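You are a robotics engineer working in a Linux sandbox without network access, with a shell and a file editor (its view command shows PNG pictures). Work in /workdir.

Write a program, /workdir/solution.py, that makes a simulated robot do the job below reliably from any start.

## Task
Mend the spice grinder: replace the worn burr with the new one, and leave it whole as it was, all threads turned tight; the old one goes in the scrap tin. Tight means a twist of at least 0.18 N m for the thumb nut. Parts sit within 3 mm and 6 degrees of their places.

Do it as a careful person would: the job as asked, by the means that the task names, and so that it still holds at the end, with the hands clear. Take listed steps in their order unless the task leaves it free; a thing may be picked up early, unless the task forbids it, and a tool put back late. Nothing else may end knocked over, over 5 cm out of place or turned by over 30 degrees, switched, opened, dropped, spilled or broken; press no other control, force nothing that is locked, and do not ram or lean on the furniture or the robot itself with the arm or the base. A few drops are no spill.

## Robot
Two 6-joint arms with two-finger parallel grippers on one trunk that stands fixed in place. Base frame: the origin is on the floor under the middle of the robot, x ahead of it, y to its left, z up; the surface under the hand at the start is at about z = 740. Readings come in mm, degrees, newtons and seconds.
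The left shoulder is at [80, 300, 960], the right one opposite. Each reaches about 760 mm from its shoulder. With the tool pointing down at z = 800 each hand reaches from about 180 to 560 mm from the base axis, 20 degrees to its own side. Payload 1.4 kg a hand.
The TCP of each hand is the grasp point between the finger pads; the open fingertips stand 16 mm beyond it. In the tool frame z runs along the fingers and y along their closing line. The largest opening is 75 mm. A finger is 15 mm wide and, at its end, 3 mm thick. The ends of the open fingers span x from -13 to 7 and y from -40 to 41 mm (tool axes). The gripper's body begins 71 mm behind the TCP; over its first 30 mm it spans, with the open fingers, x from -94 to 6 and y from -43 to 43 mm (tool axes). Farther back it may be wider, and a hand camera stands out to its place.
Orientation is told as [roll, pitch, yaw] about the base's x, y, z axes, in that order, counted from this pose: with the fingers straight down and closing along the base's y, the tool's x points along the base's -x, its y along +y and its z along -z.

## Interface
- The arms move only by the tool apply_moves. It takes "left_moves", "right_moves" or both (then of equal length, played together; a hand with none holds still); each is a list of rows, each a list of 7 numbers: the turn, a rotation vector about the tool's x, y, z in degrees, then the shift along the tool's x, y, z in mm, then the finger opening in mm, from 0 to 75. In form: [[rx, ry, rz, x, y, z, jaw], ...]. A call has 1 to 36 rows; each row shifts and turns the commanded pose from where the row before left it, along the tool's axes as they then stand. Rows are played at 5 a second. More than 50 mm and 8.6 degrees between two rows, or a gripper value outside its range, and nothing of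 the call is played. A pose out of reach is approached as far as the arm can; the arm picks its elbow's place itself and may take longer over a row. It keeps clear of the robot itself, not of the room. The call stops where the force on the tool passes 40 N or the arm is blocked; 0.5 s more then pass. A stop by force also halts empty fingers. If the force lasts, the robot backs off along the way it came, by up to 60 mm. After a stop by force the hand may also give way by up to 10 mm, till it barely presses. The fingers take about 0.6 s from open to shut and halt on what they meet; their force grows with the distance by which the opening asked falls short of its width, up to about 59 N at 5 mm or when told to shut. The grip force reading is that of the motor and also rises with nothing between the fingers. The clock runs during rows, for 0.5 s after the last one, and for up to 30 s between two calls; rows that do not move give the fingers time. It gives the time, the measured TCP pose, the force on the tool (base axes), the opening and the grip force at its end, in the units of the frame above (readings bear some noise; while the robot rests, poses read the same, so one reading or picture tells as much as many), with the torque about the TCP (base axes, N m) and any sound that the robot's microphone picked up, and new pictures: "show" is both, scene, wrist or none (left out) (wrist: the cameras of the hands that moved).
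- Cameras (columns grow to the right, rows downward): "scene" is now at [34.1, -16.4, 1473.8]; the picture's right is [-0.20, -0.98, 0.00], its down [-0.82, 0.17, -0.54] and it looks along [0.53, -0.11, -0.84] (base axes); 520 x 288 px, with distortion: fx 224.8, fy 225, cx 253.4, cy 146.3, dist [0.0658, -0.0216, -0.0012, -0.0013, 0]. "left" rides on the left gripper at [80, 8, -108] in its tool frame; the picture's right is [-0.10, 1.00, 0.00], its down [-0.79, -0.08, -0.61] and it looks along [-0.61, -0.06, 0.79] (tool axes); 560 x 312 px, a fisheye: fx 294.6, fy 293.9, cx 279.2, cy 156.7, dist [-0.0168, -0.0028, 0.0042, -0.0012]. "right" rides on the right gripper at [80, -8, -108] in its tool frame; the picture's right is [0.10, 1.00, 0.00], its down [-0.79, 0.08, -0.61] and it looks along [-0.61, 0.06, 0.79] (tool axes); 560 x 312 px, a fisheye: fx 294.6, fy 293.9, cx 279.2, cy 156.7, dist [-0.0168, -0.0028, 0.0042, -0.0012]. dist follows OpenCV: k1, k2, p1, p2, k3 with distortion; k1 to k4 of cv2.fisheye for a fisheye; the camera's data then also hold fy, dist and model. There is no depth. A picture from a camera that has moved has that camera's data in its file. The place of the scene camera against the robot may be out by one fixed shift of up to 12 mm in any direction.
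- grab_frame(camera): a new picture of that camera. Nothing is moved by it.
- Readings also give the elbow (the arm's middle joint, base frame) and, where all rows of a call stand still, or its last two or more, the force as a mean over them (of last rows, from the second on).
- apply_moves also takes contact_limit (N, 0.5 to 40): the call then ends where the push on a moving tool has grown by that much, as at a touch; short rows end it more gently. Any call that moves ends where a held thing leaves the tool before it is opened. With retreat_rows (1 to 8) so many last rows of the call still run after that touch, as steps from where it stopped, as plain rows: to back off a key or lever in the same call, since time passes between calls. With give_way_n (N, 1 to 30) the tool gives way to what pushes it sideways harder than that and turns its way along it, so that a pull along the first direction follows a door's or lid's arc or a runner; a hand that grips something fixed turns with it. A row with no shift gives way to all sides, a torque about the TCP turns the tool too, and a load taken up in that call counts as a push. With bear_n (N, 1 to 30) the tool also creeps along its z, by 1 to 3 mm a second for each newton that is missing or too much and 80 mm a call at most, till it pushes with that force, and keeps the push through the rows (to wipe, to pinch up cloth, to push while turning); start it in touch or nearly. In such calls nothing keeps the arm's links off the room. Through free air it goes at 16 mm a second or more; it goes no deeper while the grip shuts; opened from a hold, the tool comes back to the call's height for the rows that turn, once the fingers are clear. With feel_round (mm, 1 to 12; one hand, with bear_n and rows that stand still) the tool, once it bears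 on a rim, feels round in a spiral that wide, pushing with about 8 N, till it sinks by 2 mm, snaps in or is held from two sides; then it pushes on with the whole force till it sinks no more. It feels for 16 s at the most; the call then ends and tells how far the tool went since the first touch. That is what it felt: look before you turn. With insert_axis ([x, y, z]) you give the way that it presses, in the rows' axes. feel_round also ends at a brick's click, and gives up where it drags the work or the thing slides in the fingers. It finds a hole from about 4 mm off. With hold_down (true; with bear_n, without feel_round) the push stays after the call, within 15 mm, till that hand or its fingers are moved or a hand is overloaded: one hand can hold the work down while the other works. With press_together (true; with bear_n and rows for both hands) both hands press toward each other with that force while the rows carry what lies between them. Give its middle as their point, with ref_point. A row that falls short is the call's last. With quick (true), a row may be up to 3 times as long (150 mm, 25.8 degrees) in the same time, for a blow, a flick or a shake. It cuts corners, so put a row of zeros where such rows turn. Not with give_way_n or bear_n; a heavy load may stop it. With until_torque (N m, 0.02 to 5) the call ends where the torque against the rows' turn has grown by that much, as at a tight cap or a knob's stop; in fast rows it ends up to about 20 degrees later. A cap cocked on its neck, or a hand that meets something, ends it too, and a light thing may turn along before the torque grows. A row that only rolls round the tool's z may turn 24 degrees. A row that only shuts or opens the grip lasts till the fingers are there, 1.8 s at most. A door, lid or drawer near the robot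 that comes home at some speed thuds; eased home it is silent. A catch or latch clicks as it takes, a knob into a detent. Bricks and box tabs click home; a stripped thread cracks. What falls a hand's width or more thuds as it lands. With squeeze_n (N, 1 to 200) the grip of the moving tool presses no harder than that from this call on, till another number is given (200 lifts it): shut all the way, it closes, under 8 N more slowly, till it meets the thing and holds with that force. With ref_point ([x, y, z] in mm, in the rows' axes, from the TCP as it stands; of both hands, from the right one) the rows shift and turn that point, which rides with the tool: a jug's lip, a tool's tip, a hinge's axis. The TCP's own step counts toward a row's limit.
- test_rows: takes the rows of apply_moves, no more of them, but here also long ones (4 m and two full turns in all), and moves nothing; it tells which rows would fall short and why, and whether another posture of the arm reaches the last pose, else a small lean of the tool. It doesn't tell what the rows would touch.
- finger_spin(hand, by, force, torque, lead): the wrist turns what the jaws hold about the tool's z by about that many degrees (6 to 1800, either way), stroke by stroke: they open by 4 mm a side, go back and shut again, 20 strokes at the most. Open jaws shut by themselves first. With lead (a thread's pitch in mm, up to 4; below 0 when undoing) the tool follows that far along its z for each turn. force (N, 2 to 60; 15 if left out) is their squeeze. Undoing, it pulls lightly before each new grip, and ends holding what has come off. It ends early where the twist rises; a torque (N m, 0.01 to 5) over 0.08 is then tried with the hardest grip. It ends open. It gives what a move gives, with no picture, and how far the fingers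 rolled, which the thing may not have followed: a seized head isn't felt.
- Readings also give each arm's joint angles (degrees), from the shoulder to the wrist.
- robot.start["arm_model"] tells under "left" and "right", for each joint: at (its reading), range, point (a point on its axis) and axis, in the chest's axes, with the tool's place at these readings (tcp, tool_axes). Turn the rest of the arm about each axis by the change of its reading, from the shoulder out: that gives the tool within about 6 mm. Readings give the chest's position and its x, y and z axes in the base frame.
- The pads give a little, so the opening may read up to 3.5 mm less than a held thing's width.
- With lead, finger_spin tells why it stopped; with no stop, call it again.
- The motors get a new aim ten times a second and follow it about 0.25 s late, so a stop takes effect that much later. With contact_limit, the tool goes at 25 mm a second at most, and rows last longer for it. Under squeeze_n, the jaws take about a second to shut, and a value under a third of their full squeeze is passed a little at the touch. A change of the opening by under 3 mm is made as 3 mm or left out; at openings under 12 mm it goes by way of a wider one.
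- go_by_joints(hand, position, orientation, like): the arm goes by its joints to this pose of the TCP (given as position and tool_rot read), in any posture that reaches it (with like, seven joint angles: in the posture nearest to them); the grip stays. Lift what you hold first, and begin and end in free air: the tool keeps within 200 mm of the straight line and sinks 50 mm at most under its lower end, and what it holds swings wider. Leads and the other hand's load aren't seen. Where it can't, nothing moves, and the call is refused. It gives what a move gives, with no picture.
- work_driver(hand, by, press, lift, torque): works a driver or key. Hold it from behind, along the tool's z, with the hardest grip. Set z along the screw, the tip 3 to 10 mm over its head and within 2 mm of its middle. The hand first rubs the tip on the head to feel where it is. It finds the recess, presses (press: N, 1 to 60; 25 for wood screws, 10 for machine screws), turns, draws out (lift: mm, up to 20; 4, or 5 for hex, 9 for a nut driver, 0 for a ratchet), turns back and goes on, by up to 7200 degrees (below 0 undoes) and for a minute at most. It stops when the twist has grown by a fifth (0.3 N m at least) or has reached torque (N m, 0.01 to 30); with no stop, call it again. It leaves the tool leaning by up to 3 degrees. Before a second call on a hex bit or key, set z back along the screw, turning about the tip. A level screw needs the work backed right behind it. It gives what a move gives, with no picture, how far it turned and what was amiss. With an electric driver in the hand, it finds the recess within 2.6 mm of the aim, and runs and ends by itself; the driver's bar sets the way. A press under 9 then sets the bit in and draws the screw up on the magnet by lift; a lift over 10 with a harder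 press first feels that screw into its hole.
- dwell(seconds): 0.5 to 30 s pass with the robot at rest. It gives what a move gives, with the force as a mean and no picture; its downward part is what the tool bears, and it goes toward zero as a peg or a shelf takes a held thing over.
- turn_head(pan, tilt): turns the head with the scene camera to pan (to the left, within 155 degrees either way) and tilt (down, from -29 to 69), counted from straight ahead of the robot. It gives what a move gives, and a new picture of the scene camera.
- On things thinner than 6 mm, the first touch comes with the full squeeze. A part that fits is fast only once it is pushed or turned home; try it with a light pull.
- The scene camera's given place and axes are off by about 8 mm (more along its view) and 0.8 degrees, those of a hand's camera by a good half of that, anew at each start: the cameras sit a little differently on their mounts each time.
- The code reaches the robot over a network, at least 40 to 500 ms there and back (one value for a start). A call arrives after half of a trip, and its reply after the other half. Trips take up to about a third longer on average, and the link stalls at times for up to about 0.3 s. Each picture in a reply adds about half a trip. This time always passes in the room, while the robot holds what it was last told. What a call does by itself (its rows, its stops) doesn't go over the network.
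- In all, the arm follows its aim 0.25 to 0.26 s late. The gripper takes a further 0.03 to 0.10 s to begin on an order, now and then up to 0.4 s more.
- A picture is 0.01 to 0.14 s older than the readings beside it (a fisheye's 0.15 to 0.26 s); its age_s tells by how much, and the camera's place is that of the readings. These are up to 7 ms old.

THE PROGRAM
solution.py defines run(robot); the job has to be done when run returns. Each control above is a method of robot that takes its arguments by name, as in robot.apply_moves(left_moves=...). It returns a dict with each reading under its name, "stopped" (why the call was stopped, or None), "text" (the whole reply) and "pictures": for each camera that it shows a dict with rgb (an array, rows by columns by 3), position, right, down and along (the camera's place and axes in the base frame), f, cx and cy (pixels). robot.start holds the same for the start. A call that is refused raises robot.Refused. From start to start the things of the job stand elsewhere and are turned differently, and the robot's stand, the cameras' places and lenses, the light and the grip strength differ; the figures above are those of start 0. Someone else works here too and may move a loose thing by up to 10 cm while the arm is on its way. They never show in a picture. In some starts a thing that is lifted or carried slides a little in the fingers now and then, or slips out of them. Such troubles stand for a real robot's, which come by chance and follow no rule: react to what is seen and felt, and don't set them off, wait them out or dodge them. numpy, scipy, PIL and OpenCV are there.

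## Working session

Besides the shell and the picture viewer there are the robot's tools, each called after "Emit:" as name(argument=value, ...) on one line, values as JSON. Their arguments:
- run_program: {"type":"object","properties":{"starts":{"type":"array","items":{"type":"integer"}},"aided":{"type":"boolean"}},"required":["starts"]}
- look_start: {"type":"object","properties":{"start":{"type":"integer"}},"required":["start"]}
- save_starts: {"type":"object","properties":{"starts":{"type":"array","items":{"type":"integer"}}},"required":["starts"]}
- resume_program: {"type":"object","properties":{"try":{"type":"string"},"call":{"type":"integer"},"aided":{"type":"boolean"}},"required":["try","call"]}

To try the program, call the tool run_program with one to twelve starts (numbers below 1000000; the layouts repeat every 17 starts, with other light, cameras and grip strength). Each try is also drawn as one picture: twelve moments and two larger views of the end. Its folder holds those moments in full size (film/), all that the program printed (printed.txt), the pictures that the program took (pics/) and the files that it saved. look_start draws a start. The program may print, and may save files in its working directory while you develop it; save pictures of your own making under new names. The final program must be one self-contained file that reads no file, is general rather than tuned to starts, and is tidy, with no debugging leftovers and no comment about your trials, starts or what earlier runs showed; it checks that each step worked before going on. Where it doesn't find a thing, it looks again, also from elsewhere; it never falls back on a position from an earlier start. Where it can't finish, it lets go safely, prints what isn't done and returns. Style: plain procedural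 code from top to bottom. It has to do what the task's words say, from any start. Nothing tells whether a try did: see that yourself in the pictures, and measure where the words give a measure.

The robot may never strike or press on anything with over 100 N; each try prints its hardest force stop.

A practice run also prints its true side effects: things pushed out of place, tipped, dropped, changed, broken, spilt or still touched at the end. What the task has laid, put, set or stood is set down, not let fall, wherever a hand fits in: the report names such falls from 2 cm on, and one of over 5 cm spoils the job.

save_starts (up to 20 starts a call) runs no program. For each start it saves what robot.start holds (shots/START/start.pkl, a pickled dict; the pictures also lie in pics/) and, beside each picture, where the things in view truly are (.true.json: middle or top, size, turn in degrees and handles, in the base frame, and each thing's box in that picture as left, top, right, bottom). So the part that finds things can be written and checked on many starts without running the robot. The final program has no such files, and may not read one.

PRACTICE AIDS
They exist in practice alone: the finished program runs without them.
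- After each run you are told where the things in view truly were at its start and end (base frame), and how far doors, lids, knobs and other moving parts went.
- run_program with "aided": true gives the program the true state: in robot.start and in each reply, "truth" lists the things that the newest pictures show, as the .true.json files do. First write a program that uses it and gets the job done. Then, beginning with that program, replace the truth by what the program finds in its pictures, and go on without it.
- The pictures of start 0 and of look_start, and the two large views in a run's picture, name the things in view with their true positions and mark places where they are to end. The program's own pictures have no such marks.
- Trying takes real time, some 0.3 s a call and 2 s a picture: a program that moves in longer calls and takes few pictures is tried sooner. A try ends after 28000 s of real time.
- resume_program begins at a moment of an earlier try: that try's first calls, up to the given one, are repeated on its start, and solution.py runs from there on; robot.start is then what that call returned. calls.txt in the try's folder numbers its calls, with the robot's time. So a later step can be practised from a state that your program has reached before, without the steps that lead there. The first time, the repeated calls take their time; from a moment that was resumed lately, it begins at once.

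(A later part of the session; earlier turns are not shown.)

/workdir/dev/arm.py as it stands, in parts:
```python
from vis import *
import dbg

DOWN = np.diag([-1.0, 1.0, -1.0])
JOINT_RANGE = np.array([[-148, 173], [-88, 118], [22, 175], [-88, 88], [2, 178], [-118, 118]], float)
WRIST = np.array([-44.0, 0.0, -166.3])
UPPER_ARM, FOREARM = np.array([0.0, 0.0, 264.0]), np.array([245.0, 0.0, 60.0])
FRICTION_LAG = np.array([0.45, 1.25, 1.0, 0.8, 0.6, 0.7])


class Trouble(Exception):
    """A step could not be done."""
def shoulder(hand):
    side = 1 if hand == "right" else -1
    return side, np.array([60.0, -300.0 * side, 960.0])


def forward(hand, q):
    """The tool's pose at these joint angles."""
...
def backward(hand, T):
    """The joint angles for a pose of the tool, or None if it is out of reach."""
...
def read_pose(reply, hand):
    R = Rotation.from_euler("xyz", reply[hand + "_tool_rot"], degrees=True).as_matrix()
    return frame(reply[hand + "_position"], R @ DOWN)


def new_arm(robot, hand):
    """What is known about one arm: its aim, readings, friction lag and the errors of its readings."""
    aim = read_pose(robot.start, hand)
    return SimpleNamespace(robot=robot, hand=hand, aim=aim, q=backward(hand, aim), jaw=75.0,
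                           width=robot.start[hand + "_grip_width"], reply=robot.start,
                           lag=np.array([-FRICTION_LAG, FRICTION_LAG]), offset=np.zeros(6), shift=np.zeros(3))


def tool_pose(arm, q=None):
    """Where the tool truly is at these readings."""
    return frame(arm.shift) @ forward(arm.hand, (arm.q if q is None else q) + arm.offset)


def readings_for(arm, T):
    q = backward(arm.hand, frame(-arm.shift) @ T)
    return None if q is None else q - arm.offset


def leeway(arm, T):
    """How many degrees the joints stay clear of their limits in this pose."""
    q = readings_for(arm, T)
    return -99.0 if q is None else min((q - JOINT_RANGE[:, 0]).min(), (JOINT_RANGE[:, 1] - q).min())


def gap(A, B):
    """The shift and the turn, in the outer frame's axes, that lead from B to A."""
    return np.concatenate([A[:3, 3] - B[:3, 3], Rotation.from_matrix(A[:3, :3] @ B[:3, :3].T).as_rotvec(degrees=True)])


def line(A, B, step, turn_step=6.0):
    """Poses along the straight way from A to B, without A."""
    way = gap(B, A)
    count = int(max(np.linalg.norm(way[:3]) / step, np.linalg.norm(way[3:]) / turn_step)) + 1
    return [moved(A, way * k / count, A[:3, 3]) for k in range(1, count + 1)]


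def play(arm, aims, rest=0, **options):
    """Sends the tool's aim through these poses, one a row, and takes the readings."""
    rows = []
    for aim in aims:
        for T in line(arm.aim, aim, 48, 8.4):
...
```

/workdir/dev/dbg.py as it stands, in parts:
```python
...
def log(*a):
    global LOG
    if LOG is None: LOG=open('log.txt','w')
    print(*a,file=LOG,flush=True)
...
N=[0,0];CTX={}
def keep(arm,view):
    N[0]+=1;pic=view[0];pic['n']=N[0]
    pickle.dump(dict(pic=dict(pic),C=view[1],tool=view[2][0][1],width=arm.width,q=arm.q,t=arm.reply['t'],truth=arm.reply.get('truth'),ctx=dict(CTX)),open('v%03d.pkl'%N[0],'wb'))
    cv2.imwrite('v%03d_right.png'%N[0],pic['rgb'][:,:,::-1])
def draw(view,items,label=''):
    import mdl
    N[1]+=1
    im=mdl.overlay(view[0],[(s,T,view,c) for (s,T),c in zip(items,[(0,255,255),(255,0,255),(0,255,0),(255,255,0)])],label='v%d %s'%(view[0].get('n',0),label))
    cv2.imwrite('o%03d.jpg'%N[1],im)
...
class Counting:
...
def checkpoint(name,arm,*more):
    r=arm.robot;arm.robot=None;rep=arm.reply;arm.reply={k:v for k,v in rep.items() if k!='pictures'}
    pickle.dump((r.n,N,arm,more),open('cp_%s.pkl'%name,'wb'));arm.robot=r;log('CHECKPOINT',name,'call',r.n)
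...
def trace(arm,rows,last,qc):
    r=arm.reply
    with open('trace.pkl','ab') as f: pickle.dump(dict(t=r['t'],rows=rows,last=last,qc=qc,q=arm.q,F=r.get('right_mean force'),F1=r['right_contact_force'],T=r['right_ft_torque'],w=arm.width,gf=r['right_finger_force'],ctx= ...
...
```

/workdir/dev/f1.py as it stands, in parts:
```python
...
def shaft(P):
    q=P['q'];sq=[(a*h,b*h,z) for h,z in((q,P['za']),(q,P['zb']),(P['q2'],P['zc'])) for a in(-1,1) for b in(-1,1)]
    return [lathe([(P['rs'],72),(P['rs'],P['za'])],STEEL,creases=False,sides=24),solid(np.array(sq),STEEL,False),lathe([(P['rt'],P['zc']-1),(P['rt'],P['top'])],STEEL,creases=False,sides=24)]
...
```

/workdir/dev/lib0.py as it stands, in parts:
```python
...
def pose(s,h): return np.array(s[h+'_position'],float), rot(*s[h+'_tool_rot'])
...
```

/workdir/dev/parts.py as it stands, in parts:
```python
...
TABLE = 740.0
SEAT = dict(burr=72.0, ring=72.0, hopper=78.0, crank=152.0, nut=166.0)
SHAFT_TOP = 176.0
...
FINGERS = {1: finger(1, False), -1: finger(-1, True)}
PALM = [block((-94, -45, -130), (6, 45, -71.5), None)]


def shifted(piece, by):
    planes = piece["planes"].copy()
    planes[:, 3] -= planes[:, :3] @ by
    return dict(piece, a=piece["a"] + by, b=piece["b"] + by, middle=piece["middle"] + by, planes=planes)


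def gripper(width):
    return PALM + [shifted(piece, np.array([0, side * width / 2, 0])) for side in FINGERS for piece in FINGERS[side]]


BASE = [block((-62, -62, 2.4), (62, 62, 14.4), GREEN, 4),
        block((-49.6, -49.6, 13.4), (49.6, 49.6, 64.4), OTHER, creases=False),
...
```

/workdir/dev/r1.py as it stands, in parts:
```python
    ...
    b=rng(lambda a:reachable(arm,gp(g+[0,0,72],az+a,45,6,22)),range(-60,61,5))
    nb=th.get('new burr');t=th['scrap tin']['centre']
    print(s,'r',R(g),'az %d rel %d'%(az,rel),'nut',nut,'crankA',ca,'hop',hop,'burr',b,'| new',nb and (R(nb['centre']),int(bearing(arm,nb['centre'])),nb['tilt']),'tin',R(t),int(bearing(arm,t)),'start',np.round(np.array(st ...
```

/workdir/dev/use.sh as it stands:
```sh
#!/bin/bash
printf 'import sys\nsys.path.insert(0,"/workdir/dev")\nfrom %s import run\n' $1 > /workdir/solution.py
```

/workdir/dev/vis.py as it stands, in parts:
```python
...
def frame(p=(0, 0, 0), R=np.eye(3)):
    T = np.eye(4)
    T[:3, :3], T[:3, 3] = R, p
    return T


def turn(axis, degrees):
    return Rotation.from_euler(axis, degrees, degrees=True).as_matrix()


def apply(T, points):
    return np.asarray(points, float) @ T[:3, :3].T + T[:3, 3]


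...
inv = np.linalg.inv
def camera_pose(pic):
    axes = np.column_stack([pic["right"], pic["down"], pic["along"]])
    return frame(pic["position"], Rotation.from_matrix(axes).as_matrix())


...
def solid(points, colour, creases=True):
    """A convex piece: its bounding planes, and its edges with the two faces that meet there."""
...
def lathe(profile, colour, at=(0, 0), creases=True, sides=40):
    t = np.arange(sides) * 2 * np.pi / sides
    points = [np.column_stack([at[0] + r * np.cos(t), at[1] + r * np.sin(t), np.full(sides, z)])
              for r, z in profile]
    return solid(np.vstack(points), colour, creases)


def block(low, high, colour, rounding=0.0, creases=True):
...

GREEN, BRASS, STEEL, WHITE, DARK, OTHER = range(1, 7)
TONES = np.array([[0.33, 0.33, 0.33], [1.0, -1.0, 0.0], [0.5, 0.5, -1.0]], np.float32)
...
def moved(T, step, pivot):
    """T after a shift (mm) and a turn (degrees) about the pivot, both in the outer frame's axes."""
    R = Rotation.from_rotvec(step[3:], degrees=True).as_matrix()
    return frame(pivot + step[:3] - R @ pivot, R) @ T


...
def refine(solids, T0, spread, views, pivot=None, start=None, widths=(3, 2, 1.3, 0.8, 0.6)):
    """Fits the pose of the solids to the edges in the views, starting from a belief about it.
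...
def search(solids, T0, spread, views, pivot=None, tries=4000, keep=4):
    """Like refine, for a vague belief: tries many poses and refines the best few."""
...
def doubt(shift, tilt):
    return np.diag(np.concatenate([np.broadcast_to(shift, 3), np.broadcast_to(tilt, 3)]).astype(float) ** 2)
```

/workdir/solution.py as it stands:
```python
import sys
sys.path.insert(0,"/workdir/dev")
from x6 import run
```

View /tmp/m.png

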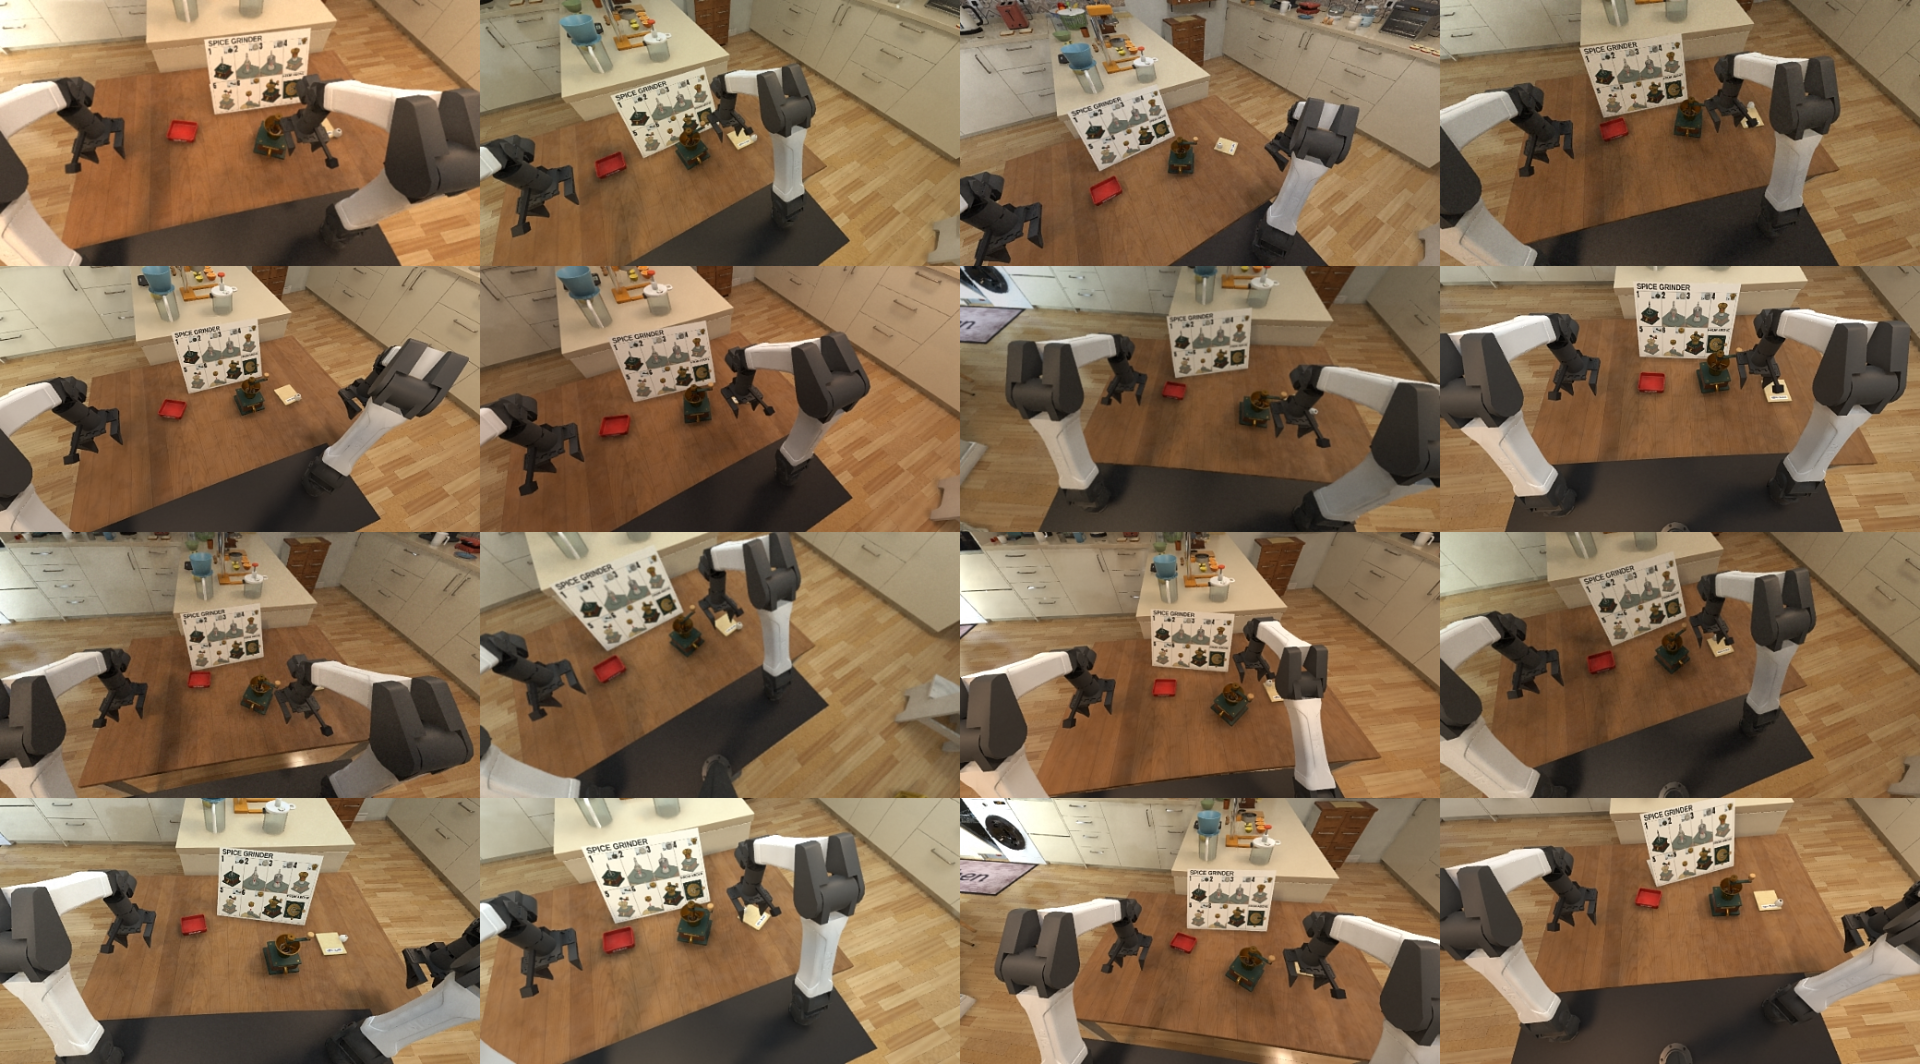

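```bash
cd /workdir
python3 - <<'E'
s=open('dev/arm.py').read()
i=s.index('def new_arm')
s=s[:i].replace('FRICTION_LAG = np.array([0.45, 1.25, 1.0, 0.8, 0.6, 0.7])\n','').replace('import dbg\n','import dbg\nfrom dbg import log\nfrom scipy.optimize import nnls\n')+'''def new_arm(robot, hand):
    """What is known about the arm: its aim and readings, their errors, and what it holds."""
    aim = read_pose(robot.start, hand)
    return SimpleNamespace(robot=robot, hand=hand, reply=robot.start, aim=aim, q=backward(hand, aim),
                           jaw=75.0, width=robot.start[hand + "_grip_width"], held=None, grip=None,
                           side=np.ones(6), bias=np.zeros(6), offset=np.zeros(6), shift=np.zeros(3),
                           eye=inv(aim) @ camera_pose(robot.start["pictures"][hand]))


def tool_pose(arm, q=None):
    """Where the tool truly is at these readings."""
    return frame(arm.shift) @ forward(arm.hand, (arm.q if q is None else q) + arm.offset)


def readings_for(arm, T):
    q = backward(arm.hand, frame(-arm.shift) @ T)
    return None if q is None else q - arm.offset


def reachable(arm, T, margin=5):
    """Whether the joints stay that many degrees inside their range, and the camera clear of the robot's stand."""
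    q, eye = readings_for(arm, T), (T @ arm.eye)[:3, 3]
    if q is None or (eye[0] < 192 + 2 * margin and eye[2] < 940):
        return False
    return min((q - JOINT_RANGE[:, 0]).min(), (JOINT_RANGE[:, 1] - q).min()) > margin


def gap(A, B):
    """The shift and the turn, in the outer frame's axes, that lead from B to A."""
    turned = Rotation.from_matrix(A[:3, :3] @ B[:3, :3].T).as_rotvec(degrees=True)
    return np.concatenate([A[:3, 3] - B[:3, 3], turned])


def line(A, B, step, turn_step=6.5):
    """Poses along the straight way from A to B, without A."""
    way = gap(B, A)
    count = int(max(np.linalg.norm(way[:3]) / step, np.linalg.norm(way[3:]) / turn_step)) + 1
    return [moved(A, way * k / count, A[:3, 3]) for k in range(1, count + 1)]


def friction(q):
    """By how many degrees each joint trails its aim when it turns."""
    return np.array([0.33, max(0.35, 0.65 + 0.95 * np.sin(np.radians(q[1]))), 0.87, 0.72, 0.65, 0.66])


def play(arm, aims, rest=0, **options):
    """Sends the tool's aim through these poses, one a row, and takes the readings."""
    rows = []
    for aim in aims:
        for T in line(arm.aim, aim, 48, 8.4):
            step = gap(inv(arm.aim) @ T, np.eye(4))
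            rows.append([*map(float, step[3:]), *map(float, step[:3]), float(arm.jaw)])
            arm.aim = T
    rows += [[0, 0, 0, 0, 0, 0, float(arm.jaw)]] * rest
    for first in range(0, len(rows), 36):
        arm.reply = arm.robot.apply_moves(**{arm.hand + "_moves": rows[first:first + 36]}, **options)
        arm.q = backward(arm.hand, read_pose(arm.reply, arm.hand))
        arm.width = arm.reply[arm.hand + "_grip_width"]
        dbg.trace(arm, rows[first:first + 36], first + 36 >= len(rows), backward(arm.hand, arm.aim))
        if arm.reply["stopped"] or "out of reach" in arm.reply["text"]:
            log("STOPPED", arm.reply["stopped"], arm.reply["text"][-400:].replace("\\n", " | "))
            arm.aim = read_pose(arm.reply, arm.hand)
            return False
    return True


def follow(arm, poses, rest=3, free=True, **options):
    """Leads the tool through true poses, aiming each joint ahead by what its friction holds back.

    After a move through free air, what the joints still lag teaches the sag under the present load."""
    here, before = arm.q.copy(), arm.q
    lead = backward(arm.hand, arm.aim) - here
    run, aims = np.zeros(6), []
    for T in poses:
        if not reachable(arm, T, -2):
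            raise Trouble("a place is out of the arm's reach")
        step = readings_for(arm, T) - here
        step[np.abs(step) < 0.06] = 0
        here += step
        arm.side = np.where(step == 0, arm.side, np.sign(step))
        run = np.where(step * run < 0, step, run + step)
        lead = np.where(step == 0, lead, arm.bias + arm.side * friction(here))
        aims.append(forward(arm.hand, here + lead))
    done = play(arm, aims, rest, **options)
    if done and free:
        late = np.clip(here - arm.q, -1.5, 1.5)
        sure = (run != 0) & ((np.abs(run) > 1) & (np.abs(arm.q - before) > 0.1) | (late * run < 0))
        arm.bias += sure * (late - np.clip(0.5 * late, -0.15, 0.15))
    return done


def settle(arm, T, tolerance):
    """Creeps up to a pose in free air, where it can without reversing a joint."""
    weight, slack = np.array([1, 1, 1, 0.8, 0.8, 0.8]), np.zeros(6)
    for _ in range(7):
        here, before = tool_pose(arm), arm.q
        miss = weight * gap(T, here)
        if np.linalg.norm(miss[:3]) < tolerance and np.linalg.norm(miss[3:]) < 0.6:
            break
        J = np.array([weight * gap(tool_pose(arm, arm.q + d), here) for d in 0.1 * np.eye(6)]).T / 0.1
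        onward, left = nnls(J * arm.side, miss)
        step = onward * arm.side if left < 0.8 * tolerance else readings_for(arm, T) - arm.q
        step[np.abs(step) < 0.02] = 0
        way = np.sign(step)
        slack = np.where(way == -arm.side, 1.7 * friction(arm.q), slack)
        arm.side = np.where(way == 0, arm.side, way)
        play(arm, [forward(arm.hand, backward(arm.hand, arm.aim) + step + way * slack)], 2)
        slack = np.where((way != 0) & (way * (arm.q - before) < 0.02), 0.15, 0)
    log("  settle", _, gap(tool_pose(arm), T))
'''
open('dev/arm.py','w').write(s)
s=open('dev/parts.py').read()
i=s.index('BASE = [')
s=s[:i].replace('SEAT = dict(burr=72.0, ring=72.0, hopper=78.0, crank=152.0, nut=166.0)','SEAT = {"worn burr": 72.0, "new burr": 72.0, "ring": 72.0, "hopper": 78.0, "crank": 152.0, "nut": 166.0}').replace("PALM = [block((-94, -45, -130), (6, 45, -71.5), None)]","PALM = [block((-94, -45, -130), (6, 45, -71.5), None)]\nCAMERA_BODY = [block((62, -30, -150), (108, 14, -112), None)]")+'''def hole(radius, z):
    return lathe([(radius, z - 0.2), (radius, z + 0.05)], OTHER, creases=False)


def burr(colour):
    return [lathe([(16.6, 0), (16.6, 10), (9.4, 23.7)], colour, creases=False), hole(5.9, 23.7)]


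SQUARE = [(a * half, b * half, z) for half, z in ((3.9, 151.7), (3.9, 163), (2.75, 165.5)) for a in (-1, 1) for b in (-1, 1)]
BASE = [block((-62, -62, 2.4), (62, 62, 14.4), GREEN, 4),
        block((-49.6, -49.6, 13.4), (49.6, 49.6, 64.4), OTHER, creases=False),
        block((-55.3, -55.3, 63.4), (55.3, 55.3, 72), GREEN, 4.1),
        lathe([(26.9, 72), (26.9, 77.5)], GREEN, creases=False),
        block((-8, -75, 15), (8, -50, 45), None),
        lathe([(5.45, 72), (5.45, 151.7)], STEEL, creases=False, sides=24),
        solid(np.array(SQUARE), STEEL, False),
        lathe([(2.7, 164.5), (2.7, SHAFT_TOP)], STEEL, creases=False, sides=24)]
BASE += [lathe([(3.8, 72), (3.5, 73)], BRASS, (x, y), False, 16) for x in (-42.5, 42.5) for y in (-42.5, 42.5)]
SHAPE = {
    "nut": [lathe([(7.6, 0), (7.6, 6)], BRASS, creases=False), lathe([(12.8, 5), (12.8, 17)], BRASS), hole(3.3, 17)],
    "crank": [block((-10.8, -10.8, 0), (10.8, 10.8, 14.1), GREEN),
              block((5, -5.9, 0.2), (75.8, 5.9, 5.8), GREEN, 1.5),
              lathe([(6, 5.8), (10.8, 22), (11.5, 27), (11.2, 32), (9.5, 34.8), (6.5, 36)], None, (68.5, 0), False, 24)],
    "hopper": [lathe([(26.85, -0.5), (26.85, 25.8)], BRASS, creases=False),
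               lathe([(26.85, 25.8), (45, 55.9)], BRASS),
               lathe([(9.6, 42), (9.6, 74.1)], BRASS)],
    "ring": [lathe([(22.8, 0), (22.8, 29.5)], STEEL), hole(18.1, 29.5)],
    "worn burr": burr(DARK),
    "new burr": burr(WHITE),
    "tin": [block((-55, -45, 0), (55, 45, 28), RED, 4)],
    "board": [block((-50, -55, 0), (50, 55, 10), OTHER)]}


def raised(T, by):
    return frame([0, 0, by]) @ T


def seated(name):
    return [shifted(piece, np.array([0, 0, SEAT[name]])) for piece in SHAPE[name]]


def skin(solids, spacing=12):
    """Points spread over the edges of the solids."""
    a, b = (np.vstack([s[end] for s in solids]) for end in "ab")
    points = np.vstack([a + (b - a) * k for k in np.linspace(0, 1, 9)])
    return points[np.unique((points / spacing).round(), axis=0, return_index=True)[1]]


def clearance(points, things):
    """About how far the points stay from the things, each a list of solids with its pose."""
    least = 100.0
    for solids, T in things:
        local = apply(inv(T), points)
        for s in solids:
            near = local[np.linalg.norm(local - s["middle"], axis=1) < s["radius"] + least]
            if len(near):
                least = min(least, (near @ s["planes"][:, :3].T + s["planes"][:, 3]).max(1).min())
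    return least
'''
open('dev/parts.py','w').write(s)
s=open('dev/vis.py').read()
s=s.replace("GREEN, BRASS, STEEL, WHITE, DARK, OTHER = range(1, 7)","GREEN, BRASS, STEEL, WHITE, DARK, RED, OTHER = range(1, 8)")
open('dev/vis.py','w').write(s)
E
cat > dev/see.py <<'E'
from parts import *
from scipy.optimize import least_squares


def tool_at(p, pitch, yaw):
    """The tool's pose with the closing line level and the fingers leaning ahead by pitch."""
    return frame(p, turn("z", yaw) @ turn("y", -pitch) @ DOWN)


def bearing(arm, p):
    d = np.asarray(p)[:2] - shoulder(arm.hand)[1][:2]
    return np.degrees(np.arctan2(d[1], d[0]))


def polar(arm, radius, angle, z):
    base = shoulder(arm.hand)[1]
    return np.array([base[0], base[1], z]) + turn("z", angle) @ [radius, 0, 0]


def yaw_of(T):
    return np.degrees(np.arctan2(-T[0, 1], T[1, 1]))


def tilt_of(T):
    return np.degrees(np.arccos(np.clip(T[2, 2], -1, 1)))


def upright(T, at=0.0):
    """The pose set upright about the point at that height on its axis."""
    return frame(apply(T, [0, 0, at]) - [0, 0, at], turn("z", yaw_of(T)))


def facing(arm, p, pitch, side, back, height):
    """A pose of the tool that far before and above a point, turned by side from the arm's bearing to it."""
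    yaw = bearing(arm, p) + side
    return tool_at(p + turn("z", yaw) @ [-back, 0, height], pitch, yaw)


def grinder_shape(bench, without=()):
    return BASE + [piece for name in bench.fitted if name not in without for piece in seated(name)]


def things(bench, without=()):
    """All that stands on the table, as solids with their poses."""
    loose = [(SHAPE[name], T) for name, T in bench.places.items() if name not in without]
    return [(grinder_shape(bench, without), bench.grinder)] + loose


def hand_points(arm):
    points = skin(gripper(max(arm.jaw, arm.width)) + CAMERA_BODY)
    return np.vstack([points, apply(arm.grip, skin(SHAPE[arm.held]))]) if arm.held else points


def is_free(arm, bench, poses, margin, without=()):
    """Whether the hand can take all these poses and stay that far from the things on the table."""
    points, others = hand_points(arm), things(bench, without)
    return all(reachable(arm, T, 3) for T in poses) and all(clearance(apply(T, points), others) > margin for T in poses)


def sweep(arm, A, B):
    """Poses from A to B on a way that curves round the arm's base."""
    base, swing = shoulder(arm.hand)[1], bearing(arm, B[:3, 3]) - bearing(arm, A[:3, 3])
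    way, count = gap(moved(B, np.array([0, 0, 0, 0, 0, -swing]), base), A), len(line(A, B, 32))
    return [moved(moved(A, way * k / count, A[:3, 3]), np.array([0, 0, 0, 0, 0, swing * k / count]), base)
            for k in range(1, count + 1)]


def travel(arm, bench, goal):
    """Goes to a pose by the lowest way that stays clear of the things on the table."""
    start = tool_pose(arm)
    for margin in (18, 10, 4):
        for level in np.arange(min(start[2, 3], goal[2, 3]), 1070, 20):
            ends = [raised(T, max(level - T[2, 3], 0)) for T in (start, goal)]
            ends = [T if reachable(arm, T, 3) else tool_at(T[:3, 3], 35, yaw_of(T)) for T in ends]
            for across in (line(*ends, 32), sweep(arm, *ends)):
                way = line(start, ends[0], 30) + across + line(ends[1], goal, 25)
                if is_free(arm, bench, across, margin) and all(reachable(arm, T, -1) for T in way):
                    log("  travel", margin, level, goal[:3, 3], len(way))
                    return follow(arm, way, 5)
    raise Trouble("there is no clear way for the hand")


def look(arm):
    """A view from the hand's camera: the picture, the camera's true pose, and the hand that hides part of it."""
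    pic = arm.robot.grab_frame(camera=arm.hand)["pictures"][arm.hand]
    tool = tool_pose(arm)
    view = pic, tool @ arm.eye, [(gripper(arm.width), tool)]
    dbg.keep(arm, view)
    return view


def behind(view, others):
    """The view with more things that may hide what is looked for."""
    return view[0], view[1], view[2] + others


def find_camera_mount(arm):
    """Finds how the hand's camera truly sits from where the fingers show in its pictures."""
    nominal, T, spread = arm.eye, np.eye(4), doubt([6, 4, 7], 0.3)
    for arm.jaw, fit in ((75, search), (20, refine), (48, refine)):
        play(arm, [], 4)
        T, share, spread = fit(gripper(arm.width), T, spread, [(look(arm)[0], nominal, [])], nominal[:3, 3])
        log("mount", arm.width, round(share, 2), gap(inv(T) @ nominal, nominal))
    arm.eye, arm.jaw = inv(T) @ nominal, 75


def fit_arm(arm, sightings, grinder):
    """Fits the errors of the arm's readings and the grinder's place to where the camera saw the grinder."""
    home = backward(arm.hand, tool_at(polar(arm, 320, 0, 880), 0, 0))

    def unpack(x):
        arm.offset = x[:6]
        arm.shift = forward(arm.hand, home)[:3, 3] - forward(arm.hand, home + x[:6])[:3, 3] + x[6:9]
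        return frame([x[9], x[10], TABLE], turn("z", x[11]))

    def misses(x):
        place, out = unpack(x), [x[:9] / [0.7, 1, 1, 4, 3, 3, 3, 3, 8]]
        for q, seen, weight in sightings:
            tool = tool_pose(arm, q)
            step = gap(place, tool @ seen)
            step[:3] += np.cross(np.radians(step[3:]), tool[:3, 3] - place[:3, 3])
            out.append(weight @ step)
        return np.concatenate(out)

    start = np.concatenate([arm.offset, np.zeros(3), grinder[:2, 3], [yaw_of(grinder)]])
    fit = least_squares(misses, start, loss="soft_l1", f_scale=2)
    dbg.CTX["fit"] = (fit.x, np.abs(fit.fun[9:]).reshape(-1, 6).max(1))
    return unpack(fit.x)


SURVEY = [(25, 0, 60, 250), (30, -45, 30, 225), (30, 45, 30, 225), (15, 0, 20, 235), (45, 0, 70, 200),
          (45, 35, 115, 110), (30, 0, 130, 90), (45, -35, 115, 110), (25, -35, 130, 100)]


def survey(arm, bench):
    """Looks at the grinder from several sides to learn its place and the errors of the arm's readings."""
    shape, sightings = grinder_shape(bench), []
    for stance in SURVEY:
        goal = facing(arm, bench.grinder[:3, 3], *stance)
        if not is_free(arm, bench, [goal], 15):
            continue
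        travel(arm, bench, goal)
        view, tool = look(arm), tool_pose(arm)
        seen, share, spread = search(shape, bench.grinder, doubt(4, 1.5) if sightings else doubt(10, 3.5), [view], tool[:3, 3])
        dbg.draw(view, [(shape, seen)], "survey %.2f" % share)
        log("survey", stance, round(share, 2), gap(seen, bench.grinder))
        if share > 0.45:
            sightings.append((arm.q, inv(tool) @ seen, np.linalg.cholesky(inv(spread + doubt(0.5, 0.15))).T))
            bench.grinder = fit_arm(arm, sightings, bench.grinder)
    log("arm", *dbg.CTX.pop("fit"))
    if len(sightings) < 3:
        raise Trouble("the grinder could not be made out")


def fit_or_search(shape, T, near, far, views, pivot=None):
    """Fits a pose close to the belief, or farther from it where that matches clearly better."""
    close = refine(shape, T, near, views, pivot)
    wide = search(shape, T, far, views, pivot, 2000, 3)
    return wide if wide[1] > 1.1 * close[1] + 0.04 else close


def see_grinder(arm, bench, view, loose=()):
    """Where the grinder shows in this view. The loose parts only count as hiding it."""
    tool = tool_pose(arm)
    others = [(seated(name), bench.grinder) for name in loose if name in bench.fitted]
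    view = behind(view, others + ([(SHAPE[arm.held], tool @ arm.grip)] if arm.held else []))
    shape = grinder_shape(bench, loose)
    T, share, _ = fit_or_search(shape, bench.grinder, doubt(1.5, 0.4), doubt(4, 1.2), [view], tool[:3, 3])
    dbg.draw(view, [(shape, T)] + view[2][1:], "grinder %.2f" % share)
    log("  grinder", view[0]["n"], round(share, 2), gap(T, bench.grinder))
    if share < 0.35:
        raise Trouble("the grinder is not where it was")
    return T


def see_grip(arm, view):
    """Updates how the held part lies in the fingers."""
    shape, pivot = SHAPE[arm.held], np.array([1.0, 0, 9])
    own = view[0], arm.eye, [(gripper(arm.width), np.eye(4))]
    T, share, _ = fit_or_search(shape, arm.grip, doubt([0.8, 0.6, 0.8], 0.6), doubt([4, 1, 4], [1.5, 6, 1.5]), [own], pivot)
    dbg.draw(own, [(shape, T)], "grip %.2f" % share)
    log("  grip", view[0]["n"], round(share, 2), gap(T, arm.grip), "w", arm.width)
    arm.grip = T
    return share
E
cat > dev/job.py <<'E'
from see import *

# For each part: the fingers' lean, how far its axis lies ahead of the TCP and its foot below it, and its width.
GRIPS = {"nut": (30, 5, 20.6, 25), "crank": (30, 6, 24.4, 21.6), "hopper": (30, 5, 72, 19),
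         "ring": (38, 6, 25, 45), "worn burr": (45, 7, 22.8, 31), "new burr": (45, 7, 19.3, 32)}
SQUEEZE = 35
PITCH = 1.0


def grasp_pose(name, place, yaw):
    """The tool's pose that holds a part standing at this place."""
    pitch, ahead, below, _ = GRIPS[name]
    return tool_at(place[:3, 3] + turn("z", yaw) @ [-ahead, 0, below], pitch, yaw)


def grasp_yaws(arm, name, place):
    """The directions from which the part can be gripped, the handiest first."""
    toward = bearing(arm, place[:3, 3])
    if name != "crank":
        return toward + np.array([0, -15, 15, -30, 30, -45, 45, -60, 60])
    sides = (yaw_of(place) + np.array([90, -90, 0, 180]) - toward + 180) % 360 - 180
    return toward + sides[np.argsort(np.abs(sides) + [0, 0, 50, 50])]


def move(arm, T, step=5, **options):
    return follow(arm, line(tool_pose(arm), T, step), **options)


def holds(arm, name):
    return abs(arm.width - GRIPS[name][3]) < 3.5


def close_on(arm, name, place, squeeze=SQUEEZE):
    arm.jaw, arm.empty_bias = 0, arm.bias.copy()
    grip = inv(tool_pose(arm)) @ place
    play(arm, [], 1, squeeze_n=squeeze)
    grip[1, 3] = 0
    if not holds(arm, name):
        raise Trouble("the fingers missed the %s" % name)
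    arm.held, arm.grip = name, grip


def let_go(arm, room=14):
    arm.jaw = min(75, GRIPS[arm.held][3] + room)
    play(arm, [], 2)
    arm.held, arm.bias = None, arm.empty_bias


def check_held(arm):
    """Makes sure that the part is still in the fingers, and sees how it lies there."""
    view = look(arm)
    if not holds(arm, arm.held) or see_grip(arm, view) < 0.25:
        raise Trouble("the %s has left the fingers" % arm.held)
    return view


def seat_pose(grinder, name):
    return upright(grinder @ frame([0, 0, SEAT[name]]))


def reach_for(arm, bench, name, yaw, loose=()):
    """Brings the open fingers round a part that sits on the grinder, and gives the part's pose."""
    arm.jaw = min(75, GRIPS[name][3] + 22)
    travel(arm, bench, raised(grasp_pose(name, seat_pose(bench.grinder, name), yaw), 28))
    for height in (8, 0):
        place = seat_pose(see_grinder(arm, bench, look(arm), loose), name)
        move(arm, raised(grasp_pose(name, place, yaw), height))
    settle(arm, grasp_pose(name, place, yaw), 0.8)
    return place


def stroke_range(arm, place):
    """The two directions between which the hand can swing round the nut."""
    toward = bearing(arm, place[:3, 3])
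    ends = [max(a for a in range(0, 86, 5) if a == 0 or reachable(arm, raised(grasp_pose("nut", place, toward + way * a), 20), 10))
            for way in (-1, 1)]
    return toward - ends[0], toward + ends[1]


def swing(arm, place, start, end, rise=0.0, step=7.5, **options):
    """Swings the hand round the nut's axis, rising that much on the way."""
    shares = np.linspace(0, 1, int(abs(end - start) / step) + 2)[1:]
    return follow(arm, [raised(grasp_pose("nut", place, start + k * (end - start)), k * rise) for k in shares], **options)


def see_nut(arm, bench):
    """Sees where the nut is, and how high it stands over its seat."""
    view = look(arm)
    grinder = see_grinder(arm, bench, view, ("crank", "nut"))
    seat = grinder @ frame([0, 0, SEAT["nut"]])
    T, share, _ = search(SHAPE["nut"], raised(seat, 4), doubt([0.5, 0.5, 4], 0.5), [behind(view, [(seated("crank"), grinder)])], tries=1000)
    dbg.draw(view, [(SHAPE["nut"], T)], "nut %.2f" % share)
    log("  nut", round(share, 2), gap(T, seat))
    return upright(raised(seat, gap(T, seat)[2])), gap(T, seat)[2]


def unscrew_nut(arm, bench):
    first, last = stroke_range(arm, seat_pose(bench.grinder, "nut"))
    place = reach_for(arm, bench, "nut", first)
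    rise = PITCH * (last - first) / 360
    log("strokes", first, last)
    for stroke in range(int(12 * 360 / (last - first))):
        close_on(arm, "nut", place)
        swing(arm, place, first, last, rise, rest=1, free=False)
        place = raised(place, rise)
        dbg.state(arm, "undo %d" % stroke)
        if (stroke + 1) * rise > 5.6:
            move(arm, raised(grasp_pose("nut", place, last), 7), 2, free=False)
            lifted = arm.q
            if see_nut(arm, bench)[1] > (stroke + 1) * rise + 3.5:
                move(arm, raised(grasp_pose("nut", place, last), 20), 4)
                bench.fitted.remove("nut")
                check_held(arm)
                return
            move(arm, grasp_pose("nut", place, last), 3, rest=1, free=False)
        let_go(arm)
        swing(arm, place, last, first, rest=4)
        if stroke % 4 == 0:
            place = see_nut(arm, bench)[0]
            settle(arm, grasp_pose("nut", place, first), 1.0)
    raise Trouble("the nut does not come off")


def lift_off(arm, bench, name):
    """Grips a part on the grinder and draws it up off the shaft."""
    place, height = seat_pose(bench.grinder, name), SHAFT_TOP + 12 - SEAT[name]
    yaws = [yaw for yaw in grasp_yaws(arm, name, place)
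            if all(reachable(arm, raised(grasp_pose(name, place, yaw), z)) for z in (0, height))]
    if not yaws:
        raise Trouble("the %s is out of reach" % name)
    place = reach_for(arm, bench, name, yaws[0], ("crank",))
    close_on(arm, name, place)
    dbg.state(arm, "gripped")
    bench.fitted.remove(name)
    top = raised(grasp_pose(name, place, yaws[0]), height)
    for z in (-0.75 * height, -0.4 * height, 0):
        move(arm, raised(top, z), 6, rest=2)
        log("  lift", gap(tool_pose(arm), raised(top, z)))
    settle(arm, top, 3)
    check_held(arm)


def free_spot(arm, bench):
    """A clear place on the table for the held part, with the tool's pose that stands it there."""
    name, points, others = arm.held, hand_points(arm), things(bench)
    side = (yaw_of(tool_pose(arm)) - bearing(arm, tool_pose(arm)[:3, 3])) * 0
    own = yaw_of(tool_pose(arm) @ arm.grip) - yaw_of(tool_pose(arm))
    options = []
    for radius in range(330, 480, 20):
        for angle in range(-40, 51, 4):
            place = frame(polar(arm, radius, angle, TABLE), turn("z", angle + side + own))
            tool, away = place @ inv(arm.grip), place[:3, 3] - bench.grinder[:3, 3]
            if -110 < away[0] < 30 and place[0, 3] > 330 and reachable(arm, tool, 8):
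                room = min(clearance(apply(raised(tool, z), points), others) for z in (0, 60, 120))
                options.append((min(room, 45) - 0.04 * np.linalg.norm(away), room, place, tool))
    _, room, place, tool = max(options, key=lambda option: option[0])
    log("  spot", place[:3, 3], room)
    if room < 10:
        raise Trouble("there is no room on the table for the %s" % name)
    return place


def see_part(arm, bench, name, views, near, far):
    """Fits a part on the table to the views, and keeps its pose."""
    views = [behind(view, things(bench, [name])) for view in views]
    T, share, spread = fit_or_search(SHAPE[name], bench.places[name], near, far, views)
    dbg.draw(views[-1], [(SHAPE[name], T)], "%s %.2f" % (name, share))
    log("  part", name, views[-1][0]["n"], round(share, 2), gap(T, bench.places[name]), np.sqrt(np.diag(spread)))
    if share < 0.35:
        raise Trouble("the %s is not where it was" % name)
    bench.places[name] = T
    return T


def set_down(arm, bench):
    """Stands the held part on a clear place of the table."""
    name, place = arm.held, free_spot(arm, bench)
    travel(arm, bench, raised(place @ inv(arm.grip), 25))
    check_held(arm)
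    move(arm, raised(place @ inv(arm.grip), 8))
    move(arm, raised(place @ inv(arm.grip), -1.5), 2.5, free=False)
    dbg.state(arm, "down")
    bench.places[name] = upright(tool_pose(arm) @ arm.grip)
    let_go(arm, 20)
    move(arm, raised(tool_pose(arm), 30), 8)
    see_part(arm, bench, name, [look(arm)], doubt(1.5, [0.5, 0.5, 2]), doubt([5, 5, 2], [1, 1, 5]))


def pick_up(arm, bench, name):
    """Takes a part that stands on the table."""
    arm.jaw, place = min(75, GRIPS[name][3] + 22), bench.places[name]
    yaws = [yaw for yaw in grasp_yaws(arm, name, place)
            if is_free(arm, bench, [raised(grasp_pose(name, place, yaw), z) for z in (0, 30)], 6, [name, "board"])]
    if not yaws:
        raise Trouble("the %s is out of reach" % name)
    travel(arm, bench, raised(grasp_pose(name, place, yaws[0]), 30))
    for height in (8, 0):
        place = upright(see_part(arm, bench, name, [look(arm)], doubt(1.5, [0.5, 0.5, 2]), doubt([5, 5, 2], [1, 1, 5])))
        yaw = min(grasp_yaws(arm, name, place), key=lambda a: abs(a - yaws[0]))
        move(arm, raised(grasp_pose(name, place, yaw), height))
    settle(arm, grasp_pose(name, place, yaw), 0.8)
    close_on(arm, name, see_part(arm, bench, name, [look(arm)], doubt(1.0, [0.5, 0.5, 1]), doubt(2, 1)))
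    dbg.state(arm, "gripped")
    del bench.places[name]
    check_held(arm)
    move(arm, raised(tool_pose(arm), 35), 8)
    check_held(arm)


def put_in_tin(arm, bench):
    """Lays the held part on the floor of the tin."""
    tin = bench.places["tin"]
    toward = bearing(arm, tin[:3, 3])
    for pitch, short in ((45, 0), (45, 10), (50, 10), (54, 12), (57, 15), (60, 18), (64, 20)):
        goal = facing(arm, tin[:3, 3], pitch, 0, 7 + short, 0)
        goal = raised(goal, TABLE + 6 - apply(goal, hand_points(arm))[:, 2].min())
        if all(reachable(arm, raised(goal, z), 4) for z in (0, 60)):
            break
    log("  tin", pitch, short, goal[:3, 3])
    travel(arm, bench, raised(goal, 55))
    check_held(arm)
    move(arm, raised(goal, 12))
    settle(arm, raised(goal, 12), 2)
    move(arm, goal, 4, free=False)
    dbg.state(arm, "in tin")
    look(arm)
    let_go(arm, 10)
    move(arm, raised(goal, 60), 10)
    look(arm)


def hover(arm, bench, yaw, tolerance):
    """Holds the part over the tip of the shaft, on its axis, and gives the pose of its seat."""
    name = arm.held
    above = SHAFT_TOP + 3 - SEAT[name]
    seat = frame(seat_pose(bench.grinder, name)[:3, 3], turn("z", yaw))
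    travel(arm, bench, raised(seat @ inv(arm.grip), above + 14))
    for _ in range(4):
        grinder = see_grinder(arm, bench, check_held(arm), ("crank",))
        seat[:3, 3] = apply(grinder, [0, 0, SHAFT_TOP]) - [0, 0, SHAFT_TOP - SEAT[name]]
        goal = raised(seat @ inv(arm.grip), above)
        miss = gap(tool_pose(arm), goal)
        log("  hover", miss)
        if np.linalg.norm(miss[:2]) < tolerance and abs(miss[2]) < 2:
            break
        if np.linalg.norm(miss[:3]) > 4:
            move(arm, goal)
        settle(arm, goal, 0.7 * tolerance)
    return seat


def fitting_yaw(arm, bench, name):
    """How the held part is to be turned on the grinder."""
    if name in ("crank", "hopper"):
        return yaw_of(bench.grinder)
    return bearing(arm, bench.grinder[:3, 3]) + yaw_of(tool_pose(arm) @ arm.grip) - yaw_of(tool_pose(arm))


def put_on(arm, bench):
    """Leads the held part down the shaft to its seat."""
    name = arm.held
    seat = hover(arm, bench, fitting_yaw(arm, bench, name), 0.7)
    end = 3.5 if name == "new burr" else -1.0
    for height in (SHAFT_TOP - SEAT[name] - 8, SHAFT_TOP - SEAT[name] - 30, end):
        goal = raised(seat @ inv(arm.grip), max(height, end))
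        move(arm, goal, 4, free=False)
        log("  down", height, gap(tool_pose(arm), goal))
        dbg.state(arm, "down")
        look(arm)
    let_go(arm)
    bench.fitted.append(name)
    move(arm, raised(tool_pose(arm), 28), 8)
    see_grinder(arm, bench, look(arm))
    dbg.state(arm, "fitted")


def screw_on(arm, bench):
    last, first = stroke_range(arm, seat_pose(bench.grinder, "nut"))
    seat = hover(arm, bench, first + yaw_of(tool_pose(arm) @ arm.grip) - yaw_of(tool_pose(arm)), 0.5)
    move(arm, raised(seat @ inv(arm.grip), 3), 2, free=False)
    dbg.state(arm, "on stud")
    bench.fitted.append("nut")
    place, height = see_nut(arm, bench)
    dbg.checkpoint("stud", arm, bench)
    rise = -PITCH * (first - last) / 360
    for stroke in range(20):
        swing(arm, raised(place, -1.5), first, last, rise, rest=2, free=False)
        dbg.state(arm, "screw %d" % stroke)
        let_go(arm)
        swing(arm, place, last, first, rest=4)
        place, height = see_nut(arm, bench)
        settle(arm, grasp_pose("nut", place, first), 1.0)
        if height < 0.9:
            break
        close_on(arm, "nut", place, 20)
    dbg.checkpoint("low", arm, bench)
    for stroke in range(3):
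        close_on(arm, "nut", place, 12)
        for a in np.arange(first, last + 10, -10):
            swing(arm, place, a, a - 10, 0, 2.5, rest=2, free=False)
            dbg.state(arm, "tighten %d %d" % (stroke, a - first - 10))
        let_go(arm)
        swing(arm, place, a - 10, first, rest=4)
    move(arm, raised(tool_pose(arm), 40), 8)


def run(robot):
    robot = dbg.Counting(robot)
    arm = new_arm(robot, "right")
    bench = SimpleNamespace(grinder=None, fitted=["worn burr", "ring", "hopper", "crank", "nut"], places={})
    dbg.seed(robot, bench)
    move(arm, raised(tool_pose(arm), 50), 25, rest=0, free=False)
    follow(arm, sweep(arm, tool_pose(arm), tool_at(polar(arm, 300, bearing(arm, tool_pose(arm)[:3, 3]), 1010), 15, bearing(arm, tool_pose(arm)[:3, 3]))), 4)
    dbg.scene(robot)
    find_camera_mount(arm)
    survey(arm, bench)
    for angle, pitch in ((-28, 8), (-20, 22), (36, 22), (36, 8), (8, 8)):
        travel(arm, bench, tool_at(polar(arm, 320, angle, 1000), pitch, angle))
        look(arm)
    dbg.scene(robot)
    dbg.step("unscrew", arm, bench)
    unscrew_nut(arm, bench)
    set_down(arm, bench)
    for name in ("crank", "hopper", "ring"):
        dbg.step("off " + name, arm, bench)
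        lift_off(arm, bench, name)
        set_down(arm, bench)
    dbg.step("off burr", arm, bench)
    lift_off(arm, bench, "worn burr")
    put_in_tin(arm, bench)
    dbg.step("new burr", arm, bench)
    views = []
    for stance in ((25, 25, 40, 70), (25, -25, 40, 70), (45, 0, 40, 50)):
        goal = facing(arm, bench.places["new burr"][:3, 3], *stance)
        if is_free(arm, bench, [goal], 10):
            travel(arm, bench, goal)
            views.append(look(arm))
    dbg.leaning(arm, bench)
    see_part(arm, bench, "new burr", views, doubt(2, 1), doubt(5, 3))
    for name in ("new burr", "ring", "hopper", "crank"):
        dbg.step("on " + name, arm, bench)
        pick_up(arm, bench, name)
        put_on(arm, bench)
    dbg.step("on nut", arm, bench)
    pick_up(arm, bench, "nut")
    screw_on(arm, bench)
E
cat >> dev/dbg.py <<'E'
def state(arm,tag):
    r=arm.reply;extra=[l for l in r['text'].split('\n') if not l.startswith(('right_','left_','t:','chest','head','right joints'))]
    s=tr(arm.robot.grab_frame(camera='right'),arm.held) if r.get('truth') is not None or AIDED else ''
    log('%.1f'%r['t'],tag,'w',arm.width,r['right_finger_force'],'F',r.get('right_mean force'),'T',r['right_ft_torque'],extra or '',s)
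AIDED=False
def tr(s,only=None):
    return ' | '.join('%s %s y%d t%d'%(x['name'].replace('spice grinder ','').replace('grinding ','').replace('grinder ','').replace('brass ','').replace('thumb ',''),[int(v) for v in x['centre']],x['yaw'],x['tilt']) for x in s.get('truth') or [] if 'centre' in x and x['name'].split()[-1] not in('leaflet','tin','board') and (only is None or only in x['name'] or 'base' in x['name']))
def step(name,arm,bench):
    CTX['step']=name;log('=====',name,'t',arm.reply['t'],'view',N[0],'bias',arm.bias);checkpoint(name.replace(' ','_'),arm,bench)
def scene(robot):
    r=robot.grab_frame(camera='scene');k=CTX['scenes']=CTX.get('scenes',0)+1
    pickle.dump(dict(pic=r['pictures']['scene'],truth=r.get('truth')),open('scene%d.pkl'%k,'wb'));cv2.imwrite('scene%d.png'%k,r['pictures']['scene']['rgb'][:,:,::-1])
def layout():
    import os,json,glob
    s=int(os.getcwd().split('start')[-1].split('_')[0])%17;th={}
    for f in glob.glob('/workdir/shots/%d/pics/*.true.json'%s):
        for x in json.load(open(f))['things']:
            if 'centre' in x: th.setdefault(x['name'],x)
    return th
def seed(robot,bench):
    global AIDED
    from vis import frame,turn
    AIDED=bool(robot.start.get('truth'));th=layout()
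    P=lambda n,z:frame([*th[n]['centre'][:2],z],turn('z',th[n]['yaw']))
    bench.grinder=P('thumb nut',740)
    bench.places.update({'tin':P('scrap tin',740),'board':P('spares board',740),'new burr':P('new burr',th['new burr']['foot_top_z'][0])})
def leaning(arm,bench):
    if layout()['new burr']['tilt']>5: raise SystemExit
E
sed -i 's/^def keep(arm,view):/def keep(arm,view):\n    CTX["held"]=arm.held;CTX["grip"]=arm.grip/' dev/dbg.py
dev/use.sh job; python3 -c "
import sys;sys.path.insert(0,'dev')
import job,time
from job import *
t=time.time();print(len(skin(gripper(40)+CAMERA_BODY)),time.time()-t)"
```

```text
246 0.0007822513580322266
```

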